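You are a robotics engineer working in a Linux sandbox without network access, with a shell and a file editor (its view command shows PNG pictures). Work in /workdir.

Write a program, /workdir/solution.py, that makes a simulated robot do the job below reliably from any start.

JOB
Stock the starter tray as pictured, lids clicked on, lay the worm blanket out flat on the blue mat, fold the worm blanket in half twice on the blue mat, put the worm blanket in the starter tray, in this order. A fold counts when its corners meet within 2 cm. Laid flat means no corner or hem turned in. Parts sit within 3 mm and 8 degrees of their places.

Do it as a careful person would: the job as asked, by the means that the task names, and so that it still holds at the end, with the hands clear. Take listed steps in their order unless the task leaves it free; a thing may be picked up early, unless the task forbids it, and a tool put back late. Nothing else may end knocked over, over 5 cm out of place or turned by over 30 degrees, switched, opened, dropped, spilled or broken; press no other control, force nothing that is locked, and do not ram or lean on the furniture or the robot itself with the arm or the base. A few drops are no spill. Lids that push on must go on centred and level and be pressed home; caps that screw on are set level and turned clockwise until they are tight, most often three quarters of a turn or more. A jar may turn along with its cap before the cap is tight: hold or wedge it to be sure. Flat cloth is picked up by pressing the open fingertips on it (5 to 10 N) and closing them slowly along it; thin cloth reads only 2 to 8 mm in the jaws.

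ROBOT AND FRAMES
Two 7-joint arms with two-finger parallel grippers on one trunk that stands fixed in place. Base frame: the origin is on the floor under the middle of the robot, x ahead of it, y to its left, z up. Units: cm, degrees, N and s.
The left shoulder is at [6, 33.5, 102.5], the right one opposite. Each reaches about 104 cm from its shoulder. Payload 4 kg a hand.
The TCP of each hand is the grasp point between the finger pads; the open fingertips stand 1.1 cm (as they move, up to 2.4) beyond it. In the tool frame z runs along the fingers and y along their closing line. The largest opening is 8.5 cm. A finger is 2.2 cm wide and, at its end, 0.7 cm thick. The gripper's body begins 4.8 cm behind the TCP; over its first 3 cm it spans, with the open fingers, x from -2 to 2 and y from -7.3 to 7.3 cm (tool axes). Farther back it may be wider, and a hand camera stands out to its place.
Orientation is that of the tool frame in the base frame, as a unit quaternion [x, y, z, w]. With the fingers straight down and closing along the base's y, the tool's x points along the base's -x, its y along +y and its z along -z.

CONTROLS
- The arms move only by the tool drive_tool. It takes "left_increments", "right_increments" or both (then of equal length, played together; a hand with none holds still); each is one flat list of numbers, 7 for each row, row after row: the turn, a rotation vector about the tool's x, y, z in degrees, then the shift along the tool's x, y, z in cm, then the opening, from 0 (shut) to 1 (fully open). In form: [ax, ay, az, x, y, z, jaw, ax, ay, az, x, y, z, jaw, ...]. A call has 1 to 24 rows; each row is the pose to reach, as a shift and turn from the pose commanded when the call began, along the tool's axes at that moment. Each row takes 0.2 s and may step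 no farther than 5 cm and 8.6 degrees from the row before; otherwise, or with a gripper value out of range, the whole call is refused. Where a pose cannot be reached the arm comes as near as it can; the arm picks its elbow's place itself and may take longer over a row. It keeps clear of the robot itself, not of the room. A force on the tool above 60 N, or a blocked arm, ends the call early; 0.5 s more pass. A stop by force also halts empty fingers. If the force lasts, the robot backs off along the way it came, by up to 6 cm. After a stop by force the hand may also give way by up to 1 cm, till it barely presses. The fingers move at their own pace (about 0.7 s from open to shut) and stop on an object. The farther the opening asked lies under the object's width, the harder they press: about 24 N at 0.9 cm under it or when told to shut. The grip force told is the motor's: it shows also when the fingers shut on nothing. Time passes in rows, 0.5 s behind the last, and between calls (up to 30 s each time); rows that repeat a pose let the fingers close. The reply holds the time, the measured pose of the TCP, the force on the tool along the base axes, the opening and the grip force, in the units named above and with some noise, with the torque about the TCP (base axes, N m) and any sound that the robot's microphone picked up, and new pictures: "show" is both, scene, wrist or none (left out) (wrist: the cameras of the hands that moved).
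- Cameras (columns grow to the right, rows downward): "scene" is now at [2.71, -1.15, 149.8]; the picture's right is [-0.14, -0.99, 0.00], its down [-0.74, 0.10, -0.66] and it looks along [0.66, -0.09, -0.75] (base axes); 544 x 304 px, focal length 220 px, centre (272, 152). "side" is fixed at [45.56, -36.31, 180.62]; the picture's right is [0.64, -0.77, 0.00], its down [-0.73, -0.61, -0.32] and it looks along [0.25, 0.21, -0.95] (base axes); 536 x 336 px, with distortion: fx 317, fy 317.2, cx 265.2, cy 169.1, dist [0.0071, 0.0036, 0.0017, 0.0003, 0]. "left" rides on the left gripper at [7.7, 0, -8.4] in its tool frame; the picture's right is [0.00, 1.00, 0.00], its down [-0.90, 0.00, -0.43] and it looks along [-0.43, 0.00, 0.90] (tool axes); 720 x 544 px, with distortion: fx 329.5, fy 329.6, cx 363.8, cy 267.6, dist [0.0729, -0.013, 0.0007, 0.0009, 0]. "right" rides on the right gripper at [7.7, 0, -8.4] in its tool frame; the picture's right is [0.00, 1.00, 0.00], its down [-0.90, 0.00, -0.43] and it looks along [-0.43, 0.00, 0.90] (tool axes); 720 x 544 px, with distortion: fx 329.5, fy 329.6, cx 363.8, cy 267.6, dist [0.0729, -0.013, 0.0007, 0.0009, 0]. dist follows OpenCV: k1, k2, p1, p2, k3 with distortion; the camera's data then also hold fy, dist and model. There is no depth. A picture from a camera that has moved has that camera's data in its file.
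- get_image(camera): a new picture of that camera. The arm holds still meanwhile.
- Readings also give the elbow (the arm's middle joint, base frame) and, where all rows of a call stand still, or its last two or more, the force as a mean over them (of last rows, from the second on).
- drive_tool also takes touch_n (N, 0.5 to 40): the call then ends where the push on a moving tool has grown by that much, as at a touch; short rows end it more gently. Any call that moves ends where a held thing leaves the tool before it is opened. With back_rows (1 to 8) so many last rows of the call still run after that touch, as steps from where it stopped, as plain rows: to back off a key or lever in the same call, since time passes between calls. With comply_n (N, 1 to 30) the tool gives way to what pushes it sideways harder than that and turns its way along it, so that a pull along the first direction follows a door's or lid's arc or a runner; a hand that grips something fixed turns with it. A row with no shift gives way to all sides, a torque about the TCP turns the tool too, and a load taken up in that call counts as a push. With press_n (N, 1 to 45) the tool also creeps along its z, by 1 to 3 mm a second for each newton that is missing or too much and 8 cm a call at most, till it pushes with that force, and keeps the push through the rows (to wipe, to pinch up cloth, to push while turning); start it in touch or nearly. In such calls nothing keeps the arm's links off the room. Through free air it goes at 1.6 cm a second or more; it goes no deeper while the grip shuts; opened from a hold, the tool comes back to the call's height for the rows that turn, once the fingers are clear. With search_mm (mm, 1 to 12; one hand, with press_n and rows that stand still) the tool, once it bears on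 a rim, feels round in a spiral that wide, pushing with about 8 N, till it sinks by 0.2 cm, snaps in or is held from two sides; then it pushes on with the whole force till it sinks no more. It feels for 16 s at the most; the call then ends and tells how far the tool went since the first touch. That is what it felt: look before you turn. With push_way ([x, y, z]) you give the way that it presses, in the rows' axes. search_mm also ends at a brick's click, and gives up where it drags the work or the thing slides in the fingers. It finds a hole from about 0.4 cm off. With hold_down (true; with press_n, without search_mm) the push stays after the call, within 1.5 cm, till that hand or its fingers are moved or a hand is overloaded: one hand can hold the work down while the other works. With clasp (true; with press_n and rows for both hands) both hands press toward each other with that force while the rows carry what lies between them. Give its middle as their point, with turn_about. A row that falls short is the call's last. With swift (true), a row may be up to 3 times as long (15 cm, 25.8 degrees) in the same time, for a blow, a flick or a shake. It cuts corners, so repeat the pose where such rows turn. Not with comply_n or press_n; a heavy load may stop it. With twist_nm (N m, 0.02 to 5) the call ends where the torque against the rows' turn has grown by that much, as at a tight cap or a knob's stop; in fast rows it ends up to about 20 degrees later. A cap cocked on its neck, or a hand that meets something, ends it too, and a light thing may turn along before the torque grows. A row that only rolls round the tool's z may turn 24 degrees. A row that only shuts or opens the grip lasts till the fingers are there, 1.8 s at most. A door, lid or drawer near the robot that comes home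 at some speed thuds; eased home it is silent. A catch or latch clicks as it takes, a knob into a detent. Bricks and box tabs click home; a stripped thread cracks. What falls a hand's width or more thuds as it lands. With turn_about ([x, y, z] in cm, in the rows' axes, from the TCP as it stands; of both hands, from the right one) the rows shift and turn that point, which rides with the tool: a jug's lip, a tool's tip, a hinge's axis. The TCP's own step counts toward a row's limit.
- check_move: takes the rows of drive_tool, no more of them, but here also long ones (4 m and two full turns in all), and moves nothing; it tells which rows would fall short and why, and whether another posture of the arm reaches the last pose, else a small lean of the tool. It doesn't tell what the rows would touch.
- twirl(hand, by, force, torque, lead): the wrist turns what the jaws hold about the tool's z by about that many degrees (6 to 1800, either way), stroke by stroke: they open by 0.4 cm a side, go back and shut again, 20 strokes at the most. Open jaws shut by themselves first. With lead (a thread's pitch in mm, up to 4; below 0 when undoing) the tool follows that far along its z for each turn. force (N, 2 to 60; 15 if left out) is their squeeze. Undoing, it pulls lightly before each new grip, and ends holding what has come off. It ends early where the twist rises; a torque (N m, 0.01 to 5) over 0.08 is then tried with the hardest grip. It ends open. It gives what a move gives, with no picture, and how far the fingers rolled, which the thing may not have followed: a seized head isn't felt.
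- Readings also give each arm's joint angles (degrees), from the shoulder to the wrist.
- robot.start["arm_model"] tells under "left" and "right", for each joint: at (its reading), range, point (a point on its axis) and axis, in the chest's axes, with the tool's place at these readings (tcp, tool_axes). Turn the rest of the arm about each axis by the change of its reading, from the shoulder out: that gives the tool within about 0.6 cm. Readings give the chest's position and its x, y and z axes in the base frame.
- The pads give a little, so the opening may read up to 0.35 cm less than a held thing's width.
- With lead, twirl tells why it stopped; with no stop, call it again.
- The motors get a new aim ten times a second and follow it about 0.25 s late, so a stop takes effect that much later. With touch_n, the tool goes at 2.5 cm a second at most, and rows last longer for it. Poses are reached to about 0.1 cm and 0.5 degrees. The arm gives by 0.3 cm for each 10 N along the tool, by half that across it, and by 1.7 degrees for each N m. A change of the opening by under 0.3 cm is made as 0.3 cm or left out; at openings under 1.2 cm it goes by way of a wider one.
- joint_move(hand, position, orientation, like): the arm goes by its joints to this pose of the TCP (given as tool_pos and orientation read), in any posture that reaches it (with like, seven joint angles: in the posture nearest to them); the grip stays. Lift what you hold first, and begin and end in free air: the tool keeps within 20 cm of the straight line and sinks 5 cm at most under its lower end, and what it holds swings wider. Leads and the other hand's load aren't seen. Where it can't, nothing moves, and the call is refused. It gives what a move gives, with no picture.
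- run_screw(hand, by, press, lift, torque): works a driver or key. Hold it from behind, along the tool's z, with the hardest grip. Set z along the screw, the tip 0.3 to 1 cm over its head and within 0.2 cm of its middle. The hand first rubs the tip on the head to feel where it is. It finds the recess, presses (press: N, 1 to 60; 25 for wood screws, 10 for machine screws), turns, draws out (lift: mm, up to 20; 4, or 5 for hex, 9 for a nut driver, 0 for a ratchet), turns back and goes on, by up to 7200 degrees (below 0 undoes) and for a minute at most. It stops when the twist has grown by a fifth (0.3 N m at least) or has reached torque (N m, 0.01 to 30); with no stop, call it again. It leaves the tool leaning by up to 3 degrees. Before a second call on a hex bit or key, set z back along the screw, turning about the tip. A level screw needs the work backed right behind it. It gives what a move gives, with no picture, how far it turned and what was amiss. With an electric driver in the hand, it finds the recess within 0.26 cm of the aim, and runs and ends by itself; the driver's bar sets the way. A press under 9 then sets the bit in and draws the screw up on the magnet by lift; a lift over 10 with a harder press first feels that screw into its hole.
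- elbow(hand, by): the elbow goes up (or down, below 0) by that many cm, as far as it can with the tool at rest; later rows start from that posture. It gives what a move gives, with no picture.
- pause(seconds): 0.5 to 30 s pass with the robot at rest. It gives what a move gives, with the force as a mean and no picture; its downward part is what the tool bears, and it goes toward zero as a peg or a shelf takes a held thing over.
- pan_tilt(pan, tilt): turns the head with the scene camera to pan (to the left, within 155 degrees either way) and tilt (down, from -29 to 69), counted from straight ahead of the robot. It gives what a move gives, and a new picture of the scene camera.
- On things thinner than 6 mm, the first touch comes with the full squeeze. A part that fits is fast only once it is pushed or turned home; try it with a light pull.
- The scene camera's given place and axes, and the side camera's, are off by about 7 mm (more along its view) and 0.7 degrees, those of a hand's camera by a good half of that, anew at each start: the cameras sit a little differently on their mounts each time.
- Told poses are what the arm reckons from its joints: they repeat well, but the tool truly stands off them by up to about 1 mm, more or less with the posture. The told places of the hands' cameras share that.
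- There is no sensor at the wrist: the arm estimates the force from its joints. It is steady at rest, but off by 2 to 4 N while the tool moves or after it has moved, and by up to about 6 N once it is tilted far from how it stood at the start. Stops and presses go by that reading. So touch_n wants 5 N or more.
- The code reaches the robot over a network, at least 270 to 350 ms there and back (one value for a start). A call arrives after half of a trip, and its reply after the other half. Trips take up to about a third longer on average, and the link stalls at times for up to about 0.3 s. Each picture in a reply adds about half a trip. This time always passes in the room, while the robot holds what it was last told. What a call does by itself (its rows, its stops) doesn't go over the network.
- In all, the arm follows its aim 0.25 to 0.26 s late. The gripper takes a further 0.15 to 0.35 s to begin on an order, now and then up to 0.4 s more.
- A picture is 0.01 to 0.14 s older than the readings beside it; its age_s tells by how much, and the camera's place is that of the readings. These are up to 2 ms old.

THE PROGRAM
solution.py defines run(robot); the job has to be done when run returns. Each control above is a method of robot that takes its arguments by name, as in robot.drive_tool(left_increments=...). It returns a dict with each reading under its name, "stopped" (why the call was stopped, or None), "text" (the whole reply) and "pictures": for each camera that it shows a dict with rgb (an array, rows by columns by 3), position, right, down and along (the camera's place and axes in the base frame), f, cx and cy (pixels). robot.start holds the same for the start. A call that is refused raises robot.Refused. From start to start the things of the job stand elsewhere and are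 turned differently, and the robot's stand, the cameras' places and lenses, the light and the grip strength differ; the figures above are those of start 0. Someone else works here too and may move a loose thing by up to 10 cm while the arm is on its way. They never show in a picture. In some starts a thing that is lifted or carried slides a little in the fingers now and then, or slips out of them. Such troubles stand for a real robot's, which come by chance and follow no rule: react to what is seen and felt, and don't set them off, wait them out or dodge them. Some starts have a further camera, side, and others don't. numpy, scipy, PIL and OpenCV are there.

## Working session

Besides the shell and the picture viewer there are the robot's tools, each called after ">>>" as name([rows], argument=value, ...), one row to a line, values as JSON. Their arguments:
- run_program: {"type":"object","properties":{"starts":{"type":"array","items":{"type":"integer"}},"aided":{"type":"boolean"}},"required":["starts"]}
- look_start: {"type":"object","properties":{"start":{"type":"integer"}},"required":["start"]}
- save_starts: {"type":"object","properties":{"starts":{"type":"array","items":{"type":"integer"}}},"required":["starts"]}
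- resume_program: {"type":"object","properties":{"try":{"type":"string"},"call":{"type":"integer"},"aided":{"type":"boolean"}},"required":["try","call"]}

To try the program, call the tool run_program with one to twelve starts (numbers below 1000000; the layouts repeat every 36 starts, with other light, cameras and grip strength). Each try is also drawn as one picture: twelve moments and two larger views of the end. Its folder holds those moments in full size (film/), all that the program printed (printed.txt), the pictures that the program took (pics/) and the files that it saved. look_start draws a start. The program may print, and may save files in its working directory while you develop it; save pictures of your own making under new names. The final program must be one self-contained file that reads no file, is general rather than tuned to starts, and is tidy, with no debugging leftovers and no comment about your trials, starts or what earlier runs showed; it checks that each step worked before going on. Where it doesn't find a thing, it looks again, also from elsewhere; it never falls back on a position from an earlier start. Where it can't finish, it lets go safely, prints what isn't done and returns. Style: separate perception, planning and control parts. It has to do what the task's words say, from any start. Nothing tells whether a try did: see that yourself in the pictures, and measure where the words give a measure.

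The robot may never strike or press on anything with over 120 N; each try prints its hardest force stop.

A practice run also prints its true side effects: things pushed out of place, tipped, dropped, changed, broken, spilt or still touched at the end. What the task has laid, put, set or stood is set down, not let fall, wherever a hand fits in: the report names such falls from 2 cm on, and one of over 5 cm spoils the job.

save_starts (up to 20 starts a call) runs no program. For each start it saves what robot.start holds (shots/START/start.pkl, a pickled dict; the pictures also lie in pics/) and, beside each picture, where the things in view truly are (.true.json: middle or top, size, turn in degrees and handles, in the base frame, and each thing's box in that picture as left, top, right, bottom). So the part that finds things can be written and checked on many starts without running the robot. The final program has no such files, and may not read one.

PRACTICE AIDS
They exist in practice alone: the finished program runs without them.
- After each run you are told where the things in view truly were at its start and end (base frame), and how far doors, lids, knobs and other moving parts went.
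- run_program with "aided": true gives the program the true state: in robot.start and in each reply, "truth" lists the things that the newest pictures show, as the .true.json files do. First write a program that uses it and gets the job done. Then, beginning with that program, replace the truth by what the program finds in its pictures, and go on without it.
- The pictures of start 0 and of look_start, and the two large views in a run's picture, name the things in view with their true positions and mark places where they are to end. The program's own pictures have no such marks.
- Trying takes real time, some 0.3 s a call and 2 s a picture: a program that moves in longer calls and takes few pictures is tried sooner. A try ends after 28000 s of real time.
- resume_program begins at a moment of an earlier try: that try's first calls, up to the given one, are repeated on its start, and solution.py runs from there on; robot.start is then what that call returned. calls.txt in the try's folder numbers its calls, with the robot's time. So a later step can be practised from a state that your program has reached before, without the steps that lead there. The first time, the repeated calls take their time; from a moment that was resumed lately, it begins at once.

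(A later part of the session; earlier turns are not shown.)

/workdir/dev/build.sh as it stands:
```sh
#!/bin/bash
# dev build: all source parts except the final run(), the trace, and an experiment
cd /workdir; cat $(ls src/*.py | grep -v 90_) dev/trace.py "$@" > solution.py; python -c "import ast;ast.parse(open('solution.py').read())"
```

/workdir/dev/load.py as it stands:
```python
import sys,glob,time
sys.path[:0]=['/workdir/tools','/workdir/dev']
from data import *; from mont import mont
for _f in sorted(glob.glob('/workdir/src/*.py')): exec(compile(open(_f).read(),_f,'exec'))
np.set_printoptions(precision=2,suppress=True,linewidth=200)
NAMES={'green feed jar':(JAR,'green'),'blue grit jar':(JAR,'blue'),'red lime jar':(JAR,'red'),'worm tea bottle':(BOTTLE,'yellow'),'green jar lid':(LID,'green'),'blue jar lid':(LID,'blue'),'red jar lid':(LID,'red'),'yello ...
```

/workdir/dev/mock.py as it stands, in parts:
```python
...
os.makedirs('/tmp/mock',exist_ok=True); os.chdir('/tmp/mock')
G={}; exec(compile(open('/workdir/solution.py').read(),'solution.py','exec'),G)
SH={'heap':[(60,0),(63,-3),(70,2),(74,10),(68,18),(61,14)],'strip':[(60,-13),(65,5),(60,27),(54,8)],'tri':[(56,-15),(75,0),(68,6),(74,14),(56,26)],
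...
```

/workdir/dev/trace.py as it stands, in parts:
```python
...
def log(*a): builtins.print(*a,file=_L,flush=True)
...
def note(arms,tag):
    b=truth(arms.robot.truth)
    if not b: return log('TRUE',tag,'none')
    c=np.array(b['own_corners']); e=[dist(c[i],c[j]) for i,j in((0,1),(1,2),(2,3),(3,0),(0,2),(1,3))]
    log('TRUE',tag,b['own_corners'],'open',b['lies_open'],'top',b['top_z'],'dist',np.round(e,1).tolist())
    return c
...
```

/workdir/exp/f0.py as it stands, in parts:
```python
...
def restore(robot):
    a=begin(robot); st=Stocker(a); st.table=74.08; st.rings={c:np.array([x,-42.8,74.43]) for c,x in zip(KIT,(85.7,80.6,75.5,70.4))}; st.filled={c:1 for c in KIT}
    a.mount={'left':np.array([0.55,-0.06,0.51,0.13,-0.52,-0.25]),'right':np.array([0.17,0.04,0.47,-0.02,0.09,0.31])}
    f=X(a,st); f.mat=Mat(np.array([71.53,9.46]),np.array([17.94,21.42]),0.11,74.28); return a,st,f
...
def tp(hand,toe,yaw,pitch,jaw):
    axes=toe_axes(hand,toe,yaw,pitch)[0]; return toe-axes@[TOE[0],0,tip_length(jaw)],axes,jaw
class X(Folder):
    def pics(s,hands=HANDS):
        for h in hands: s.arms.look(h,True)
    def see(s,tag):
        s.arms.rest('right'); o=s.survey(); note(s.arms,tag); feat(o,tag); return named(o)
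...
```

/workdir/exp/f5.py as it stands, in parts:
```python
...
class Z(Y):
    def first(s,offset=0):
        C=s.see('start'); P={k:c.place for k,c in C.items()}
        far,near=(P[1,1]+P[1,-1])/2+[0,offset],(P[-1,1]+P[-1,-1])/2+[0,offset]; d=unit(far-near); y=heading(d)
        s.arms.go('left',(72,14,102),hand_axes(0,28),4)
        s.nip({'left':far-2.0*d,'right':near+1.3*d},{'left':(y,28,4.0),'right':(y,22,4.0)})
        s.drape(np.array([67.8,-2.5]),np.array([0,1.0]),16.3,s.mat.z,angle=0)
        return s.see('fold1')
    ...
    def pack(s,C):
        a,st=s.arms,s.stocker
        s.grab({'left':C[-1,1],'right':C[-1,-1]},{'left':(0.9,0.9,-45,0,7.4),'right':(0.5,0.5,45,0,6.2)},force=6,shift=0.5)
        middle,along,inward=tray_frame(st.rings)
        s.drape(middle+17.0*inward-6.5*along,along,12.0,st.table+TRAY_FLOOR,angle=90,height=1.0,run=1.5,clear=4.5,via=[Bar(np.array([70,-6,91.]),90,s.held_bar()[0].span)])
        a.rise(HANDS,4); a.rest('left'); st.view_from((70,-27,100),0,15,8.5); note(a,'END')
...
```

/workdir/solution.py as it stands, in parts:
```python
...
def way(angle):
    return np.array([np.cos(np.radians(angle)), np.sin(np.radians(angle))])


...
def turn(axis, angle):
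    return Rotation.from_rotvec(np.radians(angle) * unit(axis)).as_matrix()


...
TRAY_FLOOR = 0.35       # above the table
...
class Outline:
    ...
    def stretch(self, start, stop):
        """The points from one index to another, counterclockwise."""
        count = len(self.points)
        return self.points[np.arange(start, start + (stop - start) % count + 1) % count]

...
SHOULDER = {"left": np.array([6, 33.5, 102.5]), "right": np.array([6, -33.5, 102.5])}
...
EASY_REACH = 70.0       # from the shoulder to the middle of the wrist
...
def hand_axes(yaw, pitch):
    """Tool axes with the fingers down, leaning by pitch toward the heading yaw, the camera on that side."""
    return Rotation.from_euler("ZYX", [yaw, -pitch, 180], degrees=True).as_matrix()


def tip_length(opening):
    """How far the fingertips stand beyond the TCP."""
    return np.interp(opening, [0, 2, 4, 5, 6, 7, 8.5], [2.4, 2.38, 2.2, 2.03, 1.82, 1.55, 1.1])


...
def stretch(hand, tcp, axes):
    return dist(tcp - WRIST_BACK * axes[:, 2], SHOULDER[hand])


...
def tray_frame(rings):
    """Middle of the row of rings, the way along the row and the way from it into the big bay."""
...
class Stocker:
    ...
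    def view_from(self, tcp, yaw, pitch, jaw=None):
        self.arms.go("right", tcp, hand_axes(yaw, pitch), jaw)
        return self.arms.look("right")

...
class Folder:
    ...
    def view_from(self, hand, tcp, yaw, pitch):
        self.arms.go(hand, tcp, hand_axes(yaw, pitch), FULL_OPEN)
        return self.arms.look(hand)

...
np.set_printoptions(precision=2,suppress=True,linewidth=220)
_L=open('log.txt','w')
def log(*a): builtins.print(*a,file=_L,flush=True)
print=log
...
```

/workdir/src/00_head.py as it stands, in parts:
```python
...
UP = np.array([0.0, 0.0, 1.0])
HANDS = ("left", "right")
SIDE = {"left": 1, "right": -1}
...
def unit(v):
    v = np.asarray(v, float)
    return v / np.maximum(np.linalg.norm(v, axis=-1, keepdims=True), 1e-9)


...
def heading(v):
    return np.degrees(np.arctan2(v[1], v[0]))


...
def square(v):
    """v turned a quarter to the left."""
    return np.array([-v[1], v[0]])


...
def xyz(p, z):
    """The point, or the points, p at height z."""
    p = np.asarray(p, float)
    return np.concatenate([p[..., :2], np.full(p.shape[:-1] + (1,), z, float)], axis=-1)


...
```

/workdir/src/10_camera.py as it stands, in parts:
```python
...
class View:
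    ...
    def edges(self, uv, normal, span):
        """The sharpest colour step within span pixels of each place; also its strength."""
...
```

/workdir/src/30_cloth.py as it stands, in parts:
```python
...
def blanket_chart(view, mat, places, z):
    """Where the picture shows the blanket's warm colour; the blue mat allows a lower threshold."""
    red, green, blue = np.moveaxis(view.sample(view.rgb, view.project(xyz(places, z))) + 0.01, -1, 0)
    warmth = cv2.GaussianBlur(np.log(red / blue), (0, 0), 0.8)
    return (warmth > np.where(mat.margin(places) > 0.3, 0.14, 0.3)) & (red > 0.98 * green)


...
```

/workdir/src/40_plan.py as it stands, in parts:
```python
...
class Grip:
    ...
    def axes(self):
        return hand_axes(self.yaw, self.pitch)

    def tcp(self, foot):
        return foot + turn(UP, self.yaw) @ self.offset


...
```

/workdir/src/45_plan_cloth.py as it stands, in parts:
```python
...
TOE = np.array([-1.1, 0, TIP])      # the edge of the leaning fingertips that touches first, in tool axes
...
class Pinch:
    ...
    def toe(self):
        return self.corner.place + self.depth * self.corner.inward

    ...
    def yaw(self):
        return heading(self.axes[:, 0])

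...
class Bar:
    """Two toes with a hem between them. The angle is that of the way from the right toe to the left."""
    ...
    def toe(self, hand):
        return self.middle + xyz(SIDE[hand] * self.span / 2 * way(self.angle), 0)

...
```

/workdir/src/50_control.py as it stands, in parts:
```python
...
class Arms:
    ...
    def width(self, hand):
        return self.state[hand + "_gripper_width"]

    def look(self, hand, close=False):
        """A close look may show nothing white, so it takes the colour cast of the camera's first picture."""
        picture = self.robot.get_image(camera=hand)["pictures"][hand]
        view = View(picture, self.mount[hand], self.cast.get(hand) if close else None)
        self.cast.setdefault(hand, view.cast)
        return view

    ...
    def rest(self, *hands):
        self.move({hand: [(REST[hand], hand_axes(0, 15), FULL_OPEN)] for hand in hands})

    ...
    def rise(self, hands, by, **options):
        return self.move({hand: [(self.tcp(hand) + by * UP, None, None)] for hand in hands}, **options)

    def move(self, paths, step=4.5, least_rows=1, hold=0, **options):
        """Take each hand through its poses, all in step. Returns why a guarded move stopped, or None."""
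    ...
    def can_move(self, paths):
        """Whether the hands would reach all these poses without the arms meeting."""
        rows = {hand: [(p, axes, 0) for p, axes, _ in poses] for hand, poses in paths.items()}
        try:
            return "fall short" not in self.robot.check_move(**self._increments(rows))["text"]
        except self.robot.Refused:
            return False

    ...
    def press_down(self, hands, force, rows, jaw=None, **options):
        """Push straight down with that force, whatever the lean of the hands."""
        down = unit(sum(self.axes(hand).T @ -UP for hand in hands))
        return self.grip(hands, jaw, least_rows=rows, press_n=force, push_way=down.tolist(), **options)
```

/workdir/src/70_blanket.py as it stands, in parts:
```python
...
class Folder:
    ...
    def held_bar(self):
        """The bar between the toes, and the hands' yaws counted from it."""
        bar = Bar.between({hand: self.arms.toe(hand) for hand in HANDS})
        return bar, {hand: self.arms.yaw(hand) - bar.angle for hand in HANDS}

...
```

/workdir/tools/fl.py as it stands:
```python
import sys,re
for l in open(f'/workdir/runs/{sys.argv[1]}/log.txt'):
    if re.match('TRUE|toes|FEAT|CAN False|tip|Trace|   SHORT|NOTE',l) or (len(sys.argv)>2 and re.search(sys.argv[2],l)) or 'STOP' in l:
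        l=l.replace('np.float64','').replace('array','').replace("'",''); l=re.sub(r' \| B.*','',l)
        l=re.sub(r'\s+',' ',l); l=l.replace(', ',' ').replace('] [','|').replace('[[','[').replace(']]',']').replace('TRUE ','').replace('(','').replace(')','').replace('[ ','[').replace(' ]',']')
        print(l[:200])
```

View /workdir/v/a.png

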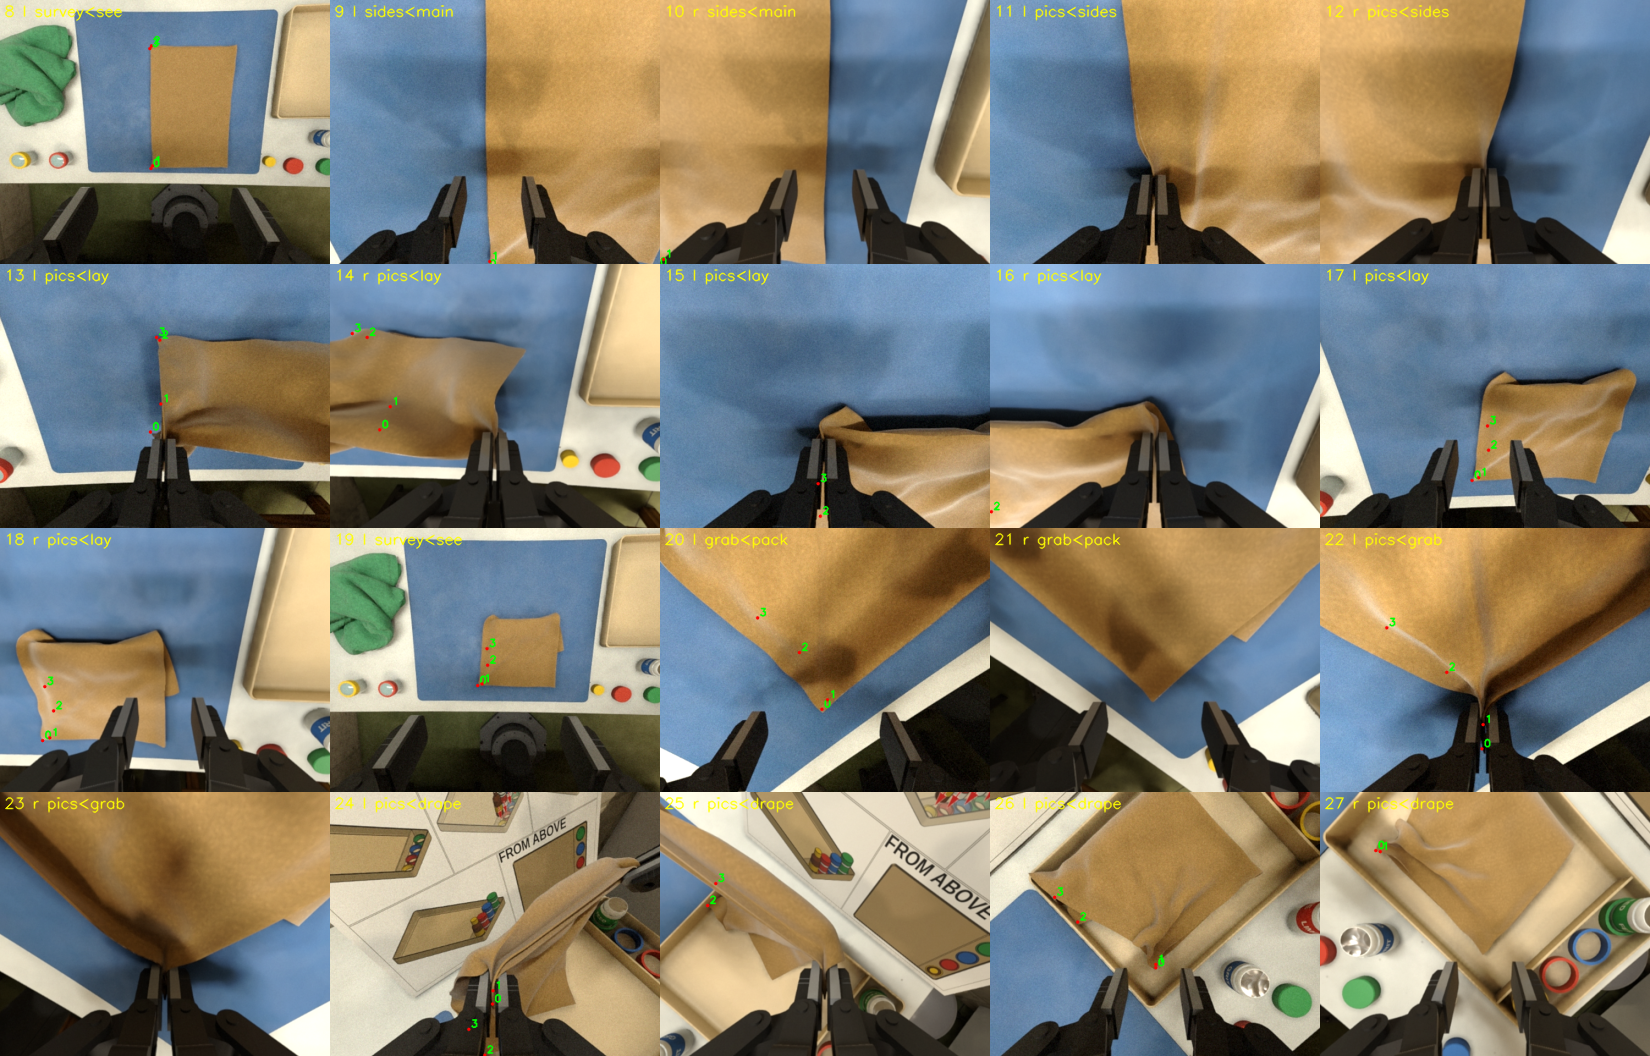

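```bash
cd /workdir
cat > exp/f6.py <<'E'
class W(Z):
    def edge_at(s,h,p,out,reach=2.5):
        v=s.arms.look(h,True); ts=np.arange(-reach,reach,0.02)
        pl=p+ts[:,None,None]*out+np.arange(-1,1.01,.1)[None,:,None]*square(out)
        e=np.median(ts[np.argmin(blanket_chart(v,s.mat,pl,s.mat.z+0.3),axis=0)]); log('NOTE edge',h,e); return p+e*out
    def second(s,edges,push=2.0,toe=0.7,force=6,pitch=28):
        arms,z=s.arms,s.mat.z; along=unit(edges['left']-edges['right']); out={h:SIDE[h]*along for h in HANDS}
        def pose(h,deep,up,op=3.8): return tp(h,xyz(edges[h]-deep*out[h],z+up),heading(-out[h]),pitch,op)
        P={h:[pose(h,1.3,14,5),pose(h,1.3,4,5)] for h in HANDS}; log('CAN',arms.can_move(P)); arms.move(P)
        for h in HANDS: edges[h]=s.edge_at(h,edges[h],out[h])
        arms.move({'left':[pose('left',1.3,0.7,5)]},step=1.2); arms.press_down(['left'],5,4)
        down=arms.axes('left').T@-UP
        arms.move({'left':[(arms.tcp('left')-xyz(push*along,0),None,None)]},step=0.35,press_n=4,push_way=down.tolist()); note(arms,'pushed'); s.pics(['left'])
        arms.move({'left':[(arms.tcp('left')+1.5*UP,None,None),pose('left',-0.5,3.5)]},step=1.2,hold=2); s.pics(['left'])
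        arms.move({'left':[pose('left',toe,0.6)],'right':[pose('right',1.3,0.9)]},step=1.2); arms.press_down(HANDS,force,4)
        down=unit(sum(arms.axes(h).T@-UP for h in HANDS))
        arms.move({h:[(arms.tcp(h)+xyz(0.15*out[h],0),None,0)] for h in HANDS},least_rows=8,hold=1,press_n=force,push_way=down.tolist())
        arms.rise(HANDS,0.9,hold=3); note(arms,'pinched'); log('toes',edges,{h:(arms.toe(h),round(arms.yaw(h)),arms.width(h)) for h in HANDS}); s.pics()
    def lay(s,end,back,drop,z,height=0.9,run=7,clear=2.5):
        arms=s.arms; held,_=s.held_bar(); A={h:(arms.axes(h)) for h in HANDS}
        bar=lambda d,up:Bar(xyz(end+d*back,z+up),held.angle,held.span+0.2)
        def paths(bars): return {h:[(b.toe(h)-A[h]@TOE,A[h],None) for b in bars] for h in HANDS}
        top=replace(held,middle=xyz(held.middle,s.mat.z+drop+clear),span=held.span+0.2)
        lifting=[top,bar(drop+run+2,drop+clear)]; laying=[bar(drop+run+2,drop+0.9),bar(drop+run-1,drop-0.5),bar(drop-3,drop-2.5),bar(2.5,2.2),bar(0,height)]
        log('CAN',arms.can_move(paths(lifting+laying)))
        arms.move(paths(lifting[:1]),step=2.0,hold=3); note(arms,'lifted'); s.pics()
        arms.move(paths(lifting[1:]),step=2.0,hold=4); note(arms,'hanging')
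        arms.move(paths(laying[:3]),step=1.5); note(arms,'swept')
        arms.move(paths(laying[3:]),step=1.5); note(arms,'laid'); s.pics()
        arms.move({h:[(arms.tcp(h)-xyz(1.2*back,0),None,3.6)] for h in HANDS},least_rows=5,hold=1); note(arms,'opened')
        arms.rise(HANDS,10,step=2.5); note(arms,'released')
def main(robot):
    a,st,f=restore(robot); f.__class__=W; a.rise(HANDS,10); a.rest('right'); a.look('right')
    C=f.first(0.4); P={k:c.place for k,c in C.items()}
    f.second({'left':(P[1,1]+P[-1,1])/2+[0.3,0],'right':(P[1,-1]+P[-1,-1])/2+[0.3,0]})
    f.lay(np.array([72.5,f.held_bar()[0].middle[1]]),np.array([-1.0,0]),11.4,f.mat.z)
    f.pack(f.see('fold2'))
E
dev/build.sh exp/f0.py exp/f2b.py exp/f5.py exp/f6.py && python dev/mock.py flat,f1,f2 2>&1 | tail -5; grep -c . /tmp/mock/log.txt; grep FAR /tmp/mock/log.txt | head -3;  tail -2 /tmp/mock/log.txt | cut -c1-200
```

```text
135
   FAR left 71.8 [79.13 -3.7  87.82]
   FAR right 71.6 [71.29 10.12 78.46]
   FAR right 72.7 [72.54 10.12 77.81]
81 PIC pack:1539<main<run right
TRUE END none
```

>>> resume_program(try="runs/014_start0", call=251, aided=true)

```text
start 0: the program ran to its end; ended at 673 s after 81 calls; force stops 0; side effects: none; picture: runs/022_start0/film.png
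truly, at the start (base frame, cm): green feed jar middle [62.9, -15.8, 76.7], turned -85.0 degrees; blue grit jar middle [63.0, -23.9, 76.7], turned -110.0 degrees; red lime jar middle [62.4, -34.8, 76.7], turned -53.0 degrees; worm tea bottle middle [55.7, -34.5, 78.2], turned 18.0 degrees; green jar lid middle [56.0, -26.8, 74.7], turned -94.0 degrees; blue jar lid middle [58.3, -41.3, 74.7], turned -87.0 degrees; red jar lid middle [56.0, -19.4, 74.7], turned -64.0 degrees; yellow bottle cap middle [57.1, -13.7, 74.8], turned -80.0 degrees; worm blanket middle [67.0, 6.8, 76.3], its own corners [[65.1, 10.3, 74.3], [60.9, -3.6, 75.1], [66.4, 13.2, 79.0], [67.2, 19.8, 74.3]], 23% lying open; blue mat top [71.5, 9.5, 74.2], turned -90.0 degrees; starter tray top [78.0, -26.3, 74.4], turned -90.0 degrees; red bug viewer middle [57.5, 36.0, 76.0], turned -90.0 degrees; yellow bug viewer middle [57.5, 44.5, 76.0], turned -90.0 degrees; green t-shirt middle [76.2, 41.9, 76.6], its own corners (two of the hem, then the upper outer ends) [[78.0, 41.1, 74.1], [74.6, 47.0, 74.1], [72.4, 50.6, 74.5], [82.8, 34.6, 74.1]], the middle of its top edge [76.2, 53.4, 74.1], 23% lying open; starter tray middle [78.0, -29.5, 75.5], turned -90.0 degrees
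truly, at the end (base frame, cm): green feed jar middle [85.8, -42.8, 77.1], turned -70.0 degrees; blue grit jar middle [63.0, -23.9, 76.7], turned -110.0 degrees; red lime jar middle [62.4, -34.8, 76.7], turned -53.0 degrees; worm tea bottle middle [55.7, -34.5, 78.2], turned 18.0 degrees; green jar lid middle [56.0, -26.8, 74.7], turned -94.0 degrees; blue jar lid middle [58.3, -41.3, 74.7], turned -87.0 degrees; red jar lid middle [56.0, -19.4, 74.7], turned -64.0 degrees; yellow bottle cap middle [57.1, -13.7, 74.8], turned -80.0 degrees; worm blanket middle [78.2, -27.0, 75.3], its own corners [[70.6, -18.4, 76.3], [70.6, -19.1, 76.4], [71.2, -17.4, 75.2], [83.6, -30.2, 74.5]], 26% lying open; blue mat top [71.5, 9.5, 74.2], turned -90.0 degrees; starter tray top [78.1, -26.3, 74.4], turned -90.0 degrees; starter tray middle [78.1, -29.5, 75.5], turned -90.0 degrees; red bug viewer middle [57.5, 36.0, 76.0], turned -90.0 degrees; yellow bug viewer middle [57.5, 44.5, 76.0], turned -90.0 degrees; starter kit leaflet middle [103.4, -29.5, 87.3], turned -90.0 degrees; green t-shirt middle [76.2, 41.9, 76.6], its own corners (two of the hem, then the upper outer ends) [[78.0, 41.1, 74.1], [74.6, 47.0, 74.1], [72.4, 50.6, 74.5], [82.8, 34.6, 74.1]], the middle of its top edge [76.2, 53.4, 74.1], 23% lying open
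```

```bash
cd /workdir && python tools/fl.py 022_start0; python tools/sp.py 022_start0 8:28 5 0.55 60,660,0,480
```

```text
start [54.3 27.7 74.7|55.4 -8.3 74.3|80.7 -9.8 74.7|79.5 27.4 74.7] open 0.92 top 76.0 dist [36.0 25.3 37.2 25.2 45.9 43.1] 
FEAT start cover 0.98 {-1 1: [54.4 27.2] -1 -1: [54.8 -8.7] 1 -1: [80.5 -9.8] 1 1: [79.5 27.1]} flaw [4.9 1.5 1.3 2.3] 
pinched [53.8 26.6 74.7|54.8 -7.4 74.6|81.3 -8.2 74.6|80.1 26.3 74.3] open 0.89 top 76.4 dist [34.0 26.5 34.5 26.3 44.4 42.1] 
toes {left: [78.  9.11] right: [55.92 9.62]} {left: [78.33 9.16 74.93] -1 0.21 right: [55.82 9.59 74.85] -1 0.23} 
hanging [53.8 19.3 76.9|55.2 18.8 76.6|81.4 17.0 75.7|80.8 18.4 75.9] open 0.08 top 94.4 dist [1.5 26.3 1.5 27.0 27.7 25.6] 
toes {left: [79.09 18.81 93.08] -1 0.21 right: [56.52 18.85 93.03] 0 0.23} 
laid [54.5 14.5 75.2|54.8 13.6 74.8|82.4 14.3 74.3|81.9 14.8 74.6] open 0.46 top 76.6 dist [1.0 27.6 0.8 27.4 27.9 27.1] 
opened [54.6 14.5 75.1|54.9 13.5 74.8|82.4 14.3 74.3|81.8 14.8 74.6] open 0.5 top 75.8 dist [1.1 27.5 0.8 27.2 27.8 26.9] 
released [54.6 14.5 75.1|54.9 13.5 74.8|82.4 14.3 74.3|81.8 14.8 74.6] open 0.5 top 75.8 dist [1.1 27.5 0.8 27.2 27.8 26.9] 
fold1 [54.6 14.5 75.1|54.9 13.5 74.8|82.4 14.3 74.3|81.8 14.8 74.6] open 0.5 top 75.8 dist [1.1 27.5 0.8 27.2 27.8 26.9] 
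FEAT fold1 cover 0.53 {1 1: [81.6 14.5] -1 1: [54.5 14.2] -1 -1: [55.3 -4.0] 1 -1: [82.4 -4.0]} flaw [2.4 0.5 1.8 0.8] 
NOTE edge left 0.6800000000000028 
NOTE edge right -0.09999999999999787 
pushed [55.1 14.7 75.2|54.9 13.5 74.9|82.4 14.3 74.3|81.3 14.6 74.5] open 0.49 top 75.8 dist [1.3 27.5 1.2 26.2 27.3 26.4] 
pinched [56.1 14.4 75.0|56.2 14.0 74.9|80.9 14.8 74.3|80.2 14.8 74.5] open 0.45 top 76.8 dist [0.4 24.7 0.7 24.1 24.8 24.0] 
toes {left: [68.33 15.05] right: [69.15 -3.92]} {left: [68.42 14.39 74.82] -88 0.27 right: [69.21 -2.71 74.93] 92 0.23} 
lifted [66.7 15.0 76.3|66.9 14.5 76.1|67.7 14.8 75.9|68.7 14.0 76.5] open 0.09 top 89.7 dist [0.6 0.9 1.4 2.2 1.1 1.9] 
hanging [50.8 14.9 76.4|50.9 14.5 76.2|51.8 14.8 76.0|52.7 14.0 76.7] open 0.09 top 89.8 dist [0.5 1.0 1.4 2.1 1.1 1.9] 
swept [55.7 14.5 74.7|55.7 14.2 74.6|56.4 14.4 74.3|58.2 14.1 74.4] open 0.16 top 84.7 dist [0.3 0.8 1.8 2.5 0.8 2.5] 
laid [60.1 14.4 75.6|60.0 14.1 75.5|60.1 14.1 74.4|61.3 14.1 74.3] open 0.24 top 76.9 dist [0.3 1.1 1.2 1.8 1.2 1.8] 
opened [60.4 14.4 75.6|60.3 14.2 75.5|60.4 14.2 74.4|61.6 14.2 74.3] open 0.26 top 76.1 dist [0.2 1.1 1.2 1.8 1.2 1.8] 
released [60.4 14.4 75.6|60.3 14.2 75.5|60.4 14.2 74.4|61.6 14.2 74.3] open 0.26 top 75.9 dist [0.2 1.1 1.2 1.8 1.2 1.8] 
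fold2 [60.4 14.4 75.6|60.3 14.2 75.5|60.4 14.2 74.4|61.6 14.2 74.3] open 0.26 top 75.9 dist [0.2 1.1 1.2 1.8 1.2 1.8] 
FEAT fold2 cover 0.27 {1 1: [73.5 14.3] -1 1: [60.3 14.2] -1 -1: [60.8 -4.3] 1 -1: [73.8 -4.1]} flaw [2.9 0.6 1.1 2.5] 
tip left [60.29 14.24|59.57 15.11] 
tip right [60.76 -4.33|60.36 -4.56] 
pinched [61.3 12.6 77.8|61.1 12.6 77.0|60.6 13.1 75.4|61.7 12.6 74.3] open 0.21 top 78.1 dist [0.8 1.7 1.6 3.5 2.5 2.8] 
toes {left: [60.53 13.36 74.52] -45 right: [60.99 -3.36 74.45] 45} 
 SHORT left 0.9 [14.0 61.7 -43.3 39.1 35.6 67.0 6.4] 
 SHORT right 1.0 [-9.3 52.4 -41.9 58.3 27.0 61.1 19.8] 
hanging [83.7 -18.3 94.3|83.7 -18.9 94.3|84.5 -17.3 92.0|84.0 -30.3 78.2] open 0.12 top 95.3 dist [0.6 2.9 19.0 20.1 2.6 19.7] 
toes {left: [84.98 -17.58 91.03] -43 0.32 right: [84.95 -34.28 90.97] 39 0.36} 
laid [71.3 -18.8 79.0|71.2 -19.5 78.6|71.4 -17.2 76.6|83.6 -30.2 74.5] open 0.24 top 79.7 dist [0.8 3.1 18.0 17.4 2.9 16.9] 
opened [70.6 -18.4 76.3|70.6 -19.1 76.4|71.2 -17.4 75.2|83.6 -30.2 74.5] open 0.25 top 78.6 dist [0.7 2.2 17.8 17.6 1.6 17.2] 
released [70.6 -18.4 76.3|70.6 -19.1 76.4|71.2 -17.4 75.2|83.6 -30.2 74.5] open 0.26 top 77.7 dist [0.7 2.2 17.8 17.6 1.6 17.2] 
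END [70.6 -18.4 76.3|70.6 -19.1 76.4|71.2 -17.4 75.2|83.6 -30.2 74.5] open 0.26 top 77.7 dist [0.7 2.2 17.8 17.6 1.6 17.2] 
```

View /workdir/v/a.png

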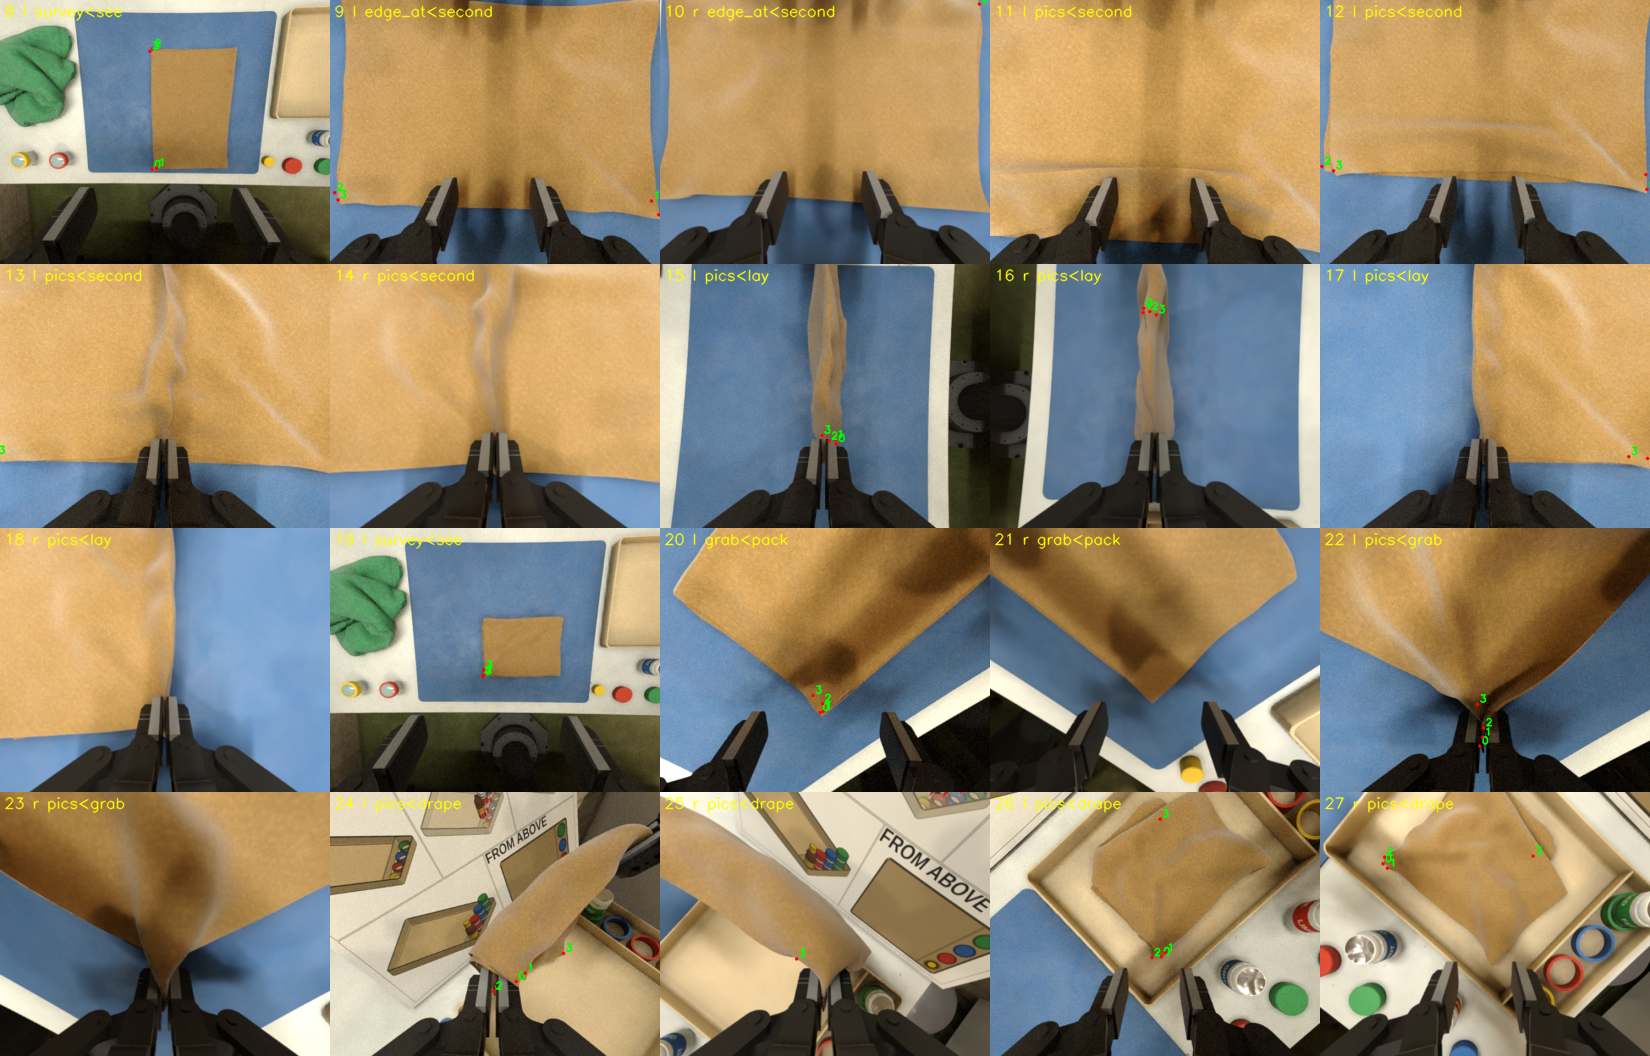

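```bash
cd /workdir
cat > exp/f7.py <<'E'
def ridge_axes(hand,toe,yaw,pitch,roll=0):
    """closing line square to yaw; roll>0 points the fingers away from the robot"""
    ridge=xyz(way(yaw),0); sign=np.sign(np.cross(ridge,-UP)[:2]@(toe[:2]-SHOULDER[hand][:2]))
    best=None
    for r in range(roll,61):
        for p in range(pitch,56,2):
            A=turn(ridge,sign*r)@hand_axes(yaw,p); c=np.hypot(r-roll,1.3*(p-pitch))+50*max(stretch(hand,toe-A@TOE,A)-EASY_REACH,0)
            if best is None or c<best[0]: best=(c,A)
        if best[0]<r-roll: break
    return best[1]
def rp(hand,toe,yaw,pitch,jaw,roll=0):
    A=ridge_axes(hand,toe,yaw,pitch,roll); return toe-A@[TOE[0],0,tip_length(jaw or 0)],A,jaw
class V(W):
    def second(s,edges,push=3.2,toe=0.5,force=6,pitch=28):
        arms,z=s.arms,s.mat.z; along=unit(edges['left']-edges['right']); out={h:SIDE[h]*along for h in HANDS}
        def pose(h,deep,up,op=3.8): return rp(h,xyz(edges[h]-deep*out[h],z+up),heading(-out[h]),pitch,op)
        P={h:[pose(h,1.3,14,5),pose(h,1.3,4,5)] for h in HANDS}; log('CAN',arms.can_move(P)); arms.move(P)
        for h in HANDS: edges[h]=s.edge_at(h,edges[h],out[h])
        arms.move({'left':[pose('left',1.3,0.7,5)]},step=1.2); arms.press_down(['left'],5,4)
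        down=arms.axes('left').T@-UP
        arms.move({'left':[(arms.tcp('left')-xyz(push*along,0),None,None)]},step=0.4,hold=3,press_n=4,push_way=down.tolist()); note(arms,'pushed'); s.pics(['left'])
        arms.move({'left':[(arms.tcp('left')+2.5*UP,None,None),pose('left',-0.5,3.5)]},step=1.2,hold=2); edges['left']=s.edge_at('left',edges['left'],out['left'])
        arms.move({'left':[pose('left',toe,0.6)],'right':[pose('right',1.3,0.9)]},step=1.2); arms.press_down(HANDS,force,4); s.pics(['left'])
        down=unit(sum(arms.axes(h).T@-UP for h in HANDS))
        arms.move({h:[(arms.tcp(h)+xyz(0.15*out[h],0),None,0)] for h in HANDS},least_rows=8,hold=1,press_n=force,push_way=down.tolist())
        arms.rise(HANDS,4.5,step=1.5,hold=1); note(arms,'pinched'); log('toes',edges,{h:(arms.toe(h),round(arms.yaw(h)),arms.width(h)) for h in HANDS}); s.pics()
    def lay(s,end,angle,drop,z,height=0.9,run=7,clear=2.5,pitches=(28,28),via=[]):
        arms=s.arms; held,_=s.held_bar(); back=-square(way(angle)); PT=dict(zip(HANDS,pitches))
        bar=lambda d,up:Bar(xyz(end+d*back,z+up),angle,held.span+0.2)
        def paths(bars): return {h:[rp(h,b.toe(h),b.angle+(180 if h=='left' else 0),PT[h],None) for b in bars] for h in HANDS}
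        top=replace(held,middle=xyz(held.middle[:2]+(4*back if via else 0),s.mat.z+drop+clear),span=held.span+0.2)
        lifting=[top]+via+[bar(drop+run+2,drop+clear)]; laying=[bar(drop+run+2,drop+0.9),bar(drop+run-1,drop-0.5),bar(min(drop-3,drop+run-5),drop-2.5),bar(2.5,2.2),bar(0,height)]
        log('CAN',arms.can_move(paths(lifting+laying)))
        arms.move(paths(lifting[:1]),step=2.0,hold=3); note(arms,'lifted')
        arms.move(paths(lifting[1:]),step=2.0,hold=4); note(arms,'hanging'); s.pics()
        arms.move(paths(laying[:3]),step=1.5); note(arms,'swept')
        arms.move(paths(laying[3:]),step=1.5); note(arms,'laid'); s.pics()
        arms.move({h:[(arms.tcp(h)-xyz(1.2*back,0),None,3.6)] for h in HANDS},least_rows=5,hold=1); note(arms,'opened')
        arms.rise(HANDS,10,step=2.5); note(arms,'released')
    def pack(s,C,bite=2.0,op=4.2,roll=9,force=6):
        arms,z,st=s.arms,s.mat.z,s.stocker; ends={'left':C[-1,1].place,'right':C[-1,-1].place}
        along=unit(ends['left']-ends['right']); fw=-square(along); edges={h:ends[h]-SIDE[h]*1.8*along for h in HANDS}
        def pose(h,up): return rp(h,xyz(edges[h]-(op/2-bite)*fw,z+up),heading(-SIDE[h]*along),26,op,roll)
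        P={h:[pose(h,14),pose(h,4)] for h in HANDS}; log('CAN',arms.can_move(P)); arms.move(P)
        for h in HANDS: edges[h]=s.edge_at(h,edges[h]-SIDE[h]*1.2*along,-fw)+SIDE[h]*1.2*along
        arms.move({h:[pose(h,1.0)] for h in HANDS},step=1.2); arms.press_down(HANDS,force,4); log('toes',{h:arms.toe(h) for h in HANDS}); s.pics()
        down=unit(sum(arms.axes(h).T@-UP for h in HANDS))
        arms.move({h:[(arms.tcp(h)+xyz((op/2-0.4)*fw,0),None,0)] for h in HANDS},least_rows=8,hold=1,press_n=force,push_way=down.tolist())
        arms.rise(HANDS,0.9,hold=3); note(arms,'pinched'); log('toes',edges,{h:(arms.toe(h),round(arms.yaw(h)),arms.width(h)) for h in HANDS}); s.pics()
        middle,along,inward=tray_frame(st.rings); span=s.held_bar()[0].span
        s.lay(middle+18.3*inward-4.6*along,heading(inward),11.2,st.table+TRAY_FLOOR,height=1.0,run=0.5,clear=4.8,pitches=(28,20),via=[Bar(np.array([74,-10,90.5]),90,span+0.2)])
        arms.rise(HANDS,4); arms.rest('left'); st.view_from((70,-27,100),0,15,8.5); note(arms,'END')
def main(robot):
    a,st,f=restore(robot); f.__class__=V; a.rise(HANDS,10); a.rest('right'); a.look('right')
    C=f.first(0.4); P={k:c.place for k,c in C.items()}
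    f.second({'left':(P[1,1]+P[-1,1])/2,'right':(P[1,-1]+P[-1,-1])/2})
    f.lay(np.array([60,f.held_bar()[0].middle[1]]),90,11.4,f.mat.z)
    f.pack(f.see('fold2'))
E
dev/build.sh exp/f0.py exp/f2b.py exp/f5.py exp/f6.py exp/f7.py && python dev/mock.py flat,f1,f2 2>&1 | tail -5; grep -c . /tmp/mock/log.txt; grep FAR /tmp/mock/log.txt | head -3;  tail -32 /tmp/mock/log.txt | cut -c1-200
python - <<'E'
exec(open('/workdir/solution.py').read().replace("open('log.txt','w')","open('/tmp/l.txt','w')"))
import builtins
for h,t,y,p,r in (('left',(58,14,75),-90,26,9),('right',(58,-2,75),90,26,9),('left',(87,-17,90),-90,28,0),('right',(87,-32,90),90,20,0),('left',(73.5,-17,75),-90,28,0),('right',(73.5,-32,75),90,20,0)):
    A=ridge_axes(h,np.array(t,float),y,p,r); builtins.print(h,t,A[:,2],A[:,1],stretch(h,np.array(t)-A@TOE,A))
E
```

```text
130
   FAR left 71.8 [79.13 -3.7  87.82]
65 PIC pics:1408<pack<main left
66 PIC pics:1408<pack<main right
67 t100/7 pack:1630<main<run {'press_n': 6} l[55.45 25.   77.68] F[0 0 0] w0.3 g0 r[56.05 10.84 77.68] F[0 0 0] w0.3 g0   
68 t101/7 pack:1631<main<run  l[55.45 25.   78.58] F[0 0 0] w0.3 g0 r[56.05 10.84 78.58] F[0 0 0] w0.3 g0   
TRUE pinched none
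toes {'left': array([54.23, 25.04]), 'right': array([54.83, 10.8 ])} {'left': (array([55.86, 24.94, 75.97]), -94, 0.3), 'right': (array([56.46, 10.9 , 75.97]), 94, 0.3)}
69 PIC pics:1408<pack<main left
70 PIC pics:1408<pack<main right
71 CHECK can_move:905<lay<pack every row is in reach
CAN True
72 t105/8 lay:1616<pack<main  l[59.86 25.2  92.91] F[0 0 0] w0.3 g0 r[60.46 11.02 92.91] F[0 0 0] w0.3 g0   
TRUE lifted none
73 t109/8 lay:1617<pack<main  l[72.81 -0.9  93.1 ] F[0 0 0] w0.3 g0 r[ 73.07 -15.16  93.12] F[0 0 0] w0.3 g0   
74 t113/8 lay:1617<pack<main  l[ 85.31 -16.94  92.27] F[0 0 0] w0.3 g0 r[ 85.99 -31.42  92.79] F[0 0 0] w0.3 g0   
TRUE hanging none
75 PIC pics:1408<lay<pack left
76 PIC pics:1408<lay<pack right
77 t115/9 lay:1618<pack<main  l[ 78.97 -16.95  85.45] F[0 0 0] w0.3 g0 r[ 79.65 -31.41  85.72] F[0 0 0] w0.3 g0   
TRUE swept none
78 t118/9 lay:1619<pack<main  l[ 72.86 -17.04  77.98] F[0 0 0] w0.3 g0 r[ 73.45 -31.41  78.06] F[0 0 0] w0.3 g0   
TRUE laid none
79 PIC pics:1408<lay<pack left
80 PIC pics:1408<lay<pack right
81 t120/10 lay:1620<pack<main  l[ 71.66 -17.04  77.98] F[0 0 0] w3.6 g0 r[ 72.25 -31.41  78.06] F[0 0 0] w3.6 g0   
TRUE opened none
82 t122/10 lay:1621<pack<main  l[ 71.66 -17.04  87.98] F[0 0 0] w3.6 g0 r[ 72.25 -31.41  88.06] F[0 0 0] w3.6 g0   
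TRUE released none
83 t123/10 pack:1634<main<run  l[ 71.66 -17.04  91.98] F[0 0 0] w3.6 g0 r[ 72.25 -31.41  92.06] F[0 0 0] w3.6 g0   
84 t127/10 rest:870<pack<main  l[ 52.  32. 104.] F[0 0 0] w8.5 g0   
85 t130/10 pack:1634<main<run  r[ 70. -27. 100.] F[0 0 0] w8.5 g0   
86 PIC pack:1634<main<run right
TRUE END none
left (58, 14, 75) [ 0.14 -0.44 -0.89] [-0.99 -0.   -0.16] 47.66143612481699
right (58, -2, 75) [ 0.14  0.44 -0.89] [ 0.99 -0.    0.16] 50.55632843706298
left (87, -17, 90) [ 0.58 -0.56 -0.6 ] [-0.72 -0.   -0.69] 69.9691557820272
right (87, -32, 90) [ 0.41  0.34 -0.84] [ 0.9  -0.    0.44] 69.53993895589667
left (73.5, -17, 75) [ 0.19 -0.53 -0.83] [-0.97 -0.   -0.22] 69.70690626337598
right (73.5, -32, 75) [ 0.    0.34 -0.94] [ 1. -0.  0.] 68.21614914543656
```

>>> resume_program(try="runs/014_start0", call=251, aided=true)

```text
start 0: the program ran to its end; ended at 680 s after 85 calls; force stops 0; side effects: none; picture: runs/023_start0/film.png
truly, at the start (base frame, cm): green feed jar middle [62.9, -15.8, 76.7], turned -85.0 degrees; blue grit jar middle [63.0, -23.9, 76.7], turned -110.0 degrees; red lime jar middle [62.4, -34.8, 76.7], turned -53.0 degrees; worm tea bottle middle [55.7, -34.5, 78.2], turned 18.0 degrees; green jar lid middle [56.0, -26.8, 74.7], turned -94.0 degrees; blue jar lid middle [58.3, -41.3, 74.7], turned -87.0 degrees; red jar lid middle [56.0, -19.4, 74.7], turned -64.0 degrees; yellow bottle cap middle [57.1, -13.7, 74.8], turned -80.0 degrees; worm blanket middle [67.0, 6.8, 76.3], its own corners [[65.1, 10.3, 74.3], [60.9, -3.6, 75.1], [66.4, 13.2, 79.0], [67.2, 19.8, 74.3]], 23% lying open; blue mat top [71.5, 9.5, 74.2], turned -90.0 degrees; starter tray top [78.0, -26.3, 74.4], turned -90.0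 degrees; red bug viewer middle [57.5, 36.0, 76.0], turned -90.0 degrees; yellow bug viewer middle [57.5, 44.5, 76.0], turned -90.0 degrees; green t-shirt middle [76.2, 41.9, 76.6], its own corners (two of the hem, then the upper outer ends) [[78.0, 41.1, 74.1], [74.6, 47.0, 74.1], [72.4, 50.6, 74.5], [82.8, 34.6, 74.1]], the middle of its top edge [76.2, 53.4, 74.1], 23% lying open; starter tray middle [78.0, -29.5, 75.5], turned -90.0 degrees
truly, at the end (base frame, cm): green feed jar middle [85.8, -42.8, 77.1], turned -70.0 degrees; blue grit jar middle [63.0, -23.9, 76.7], turned -110.0 degrees; red lime jar middle [62.4, -34.8, 76.7], turned -53.0 degrees; worm tea bottle middle [55.7, -34.5, 78.2], turned 18.0 degrees; green jar lid middle [56.0, -26.8, 74.7], turned -94.0 degrees; blue jar lid middle [58.3, -41.3, 74.7], turned -87.0 degrees; red jar lid middle [56.0, -19.4, 74.7], turned -64.0 degrees; yellow bottle cap middle [57.1, -13.7, 74.8], turned -80.0 degrees; worm blanket middle [78.8, -24.6, 75.2], its own corners [[84.0, -16.9, 74.9], [85.1, -15.1, 74.6], [85.3, -14.7, 74.9], [83.4, -18.8, 75.6]], 26% lying open; blue mat top [71.5, 9.5, 74.2], turned -90.0 degrees; starter tray top [78.1, -26.3, 74.4], turned -90.0 degrees; starter tray middle [78.1, -29.5, 75.5], turned -90.0 degrees; red bug viewer middle [57.5, 36.0, 76.0], turned -90.0 degrees; yellow bug viewer middle [57.5, 44.5, 76.0], turned -90.0 degrees; starter kit leaflet middle [103.4, -29.5, 87.3], turned -90.0 degrees; green t-shirt middle [76.2, 41.9, 76.6], its own corners (two of the hem, then the upper outer ends) [[78.0, 41.1, 74.1], [74.6, 47.0, 74.1], [72.4, 50.6, 74.5], [82.8, 34.6, 74.1]], the middle of its top edge [76.2, 53.4, 74.1], 23% lying open
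```

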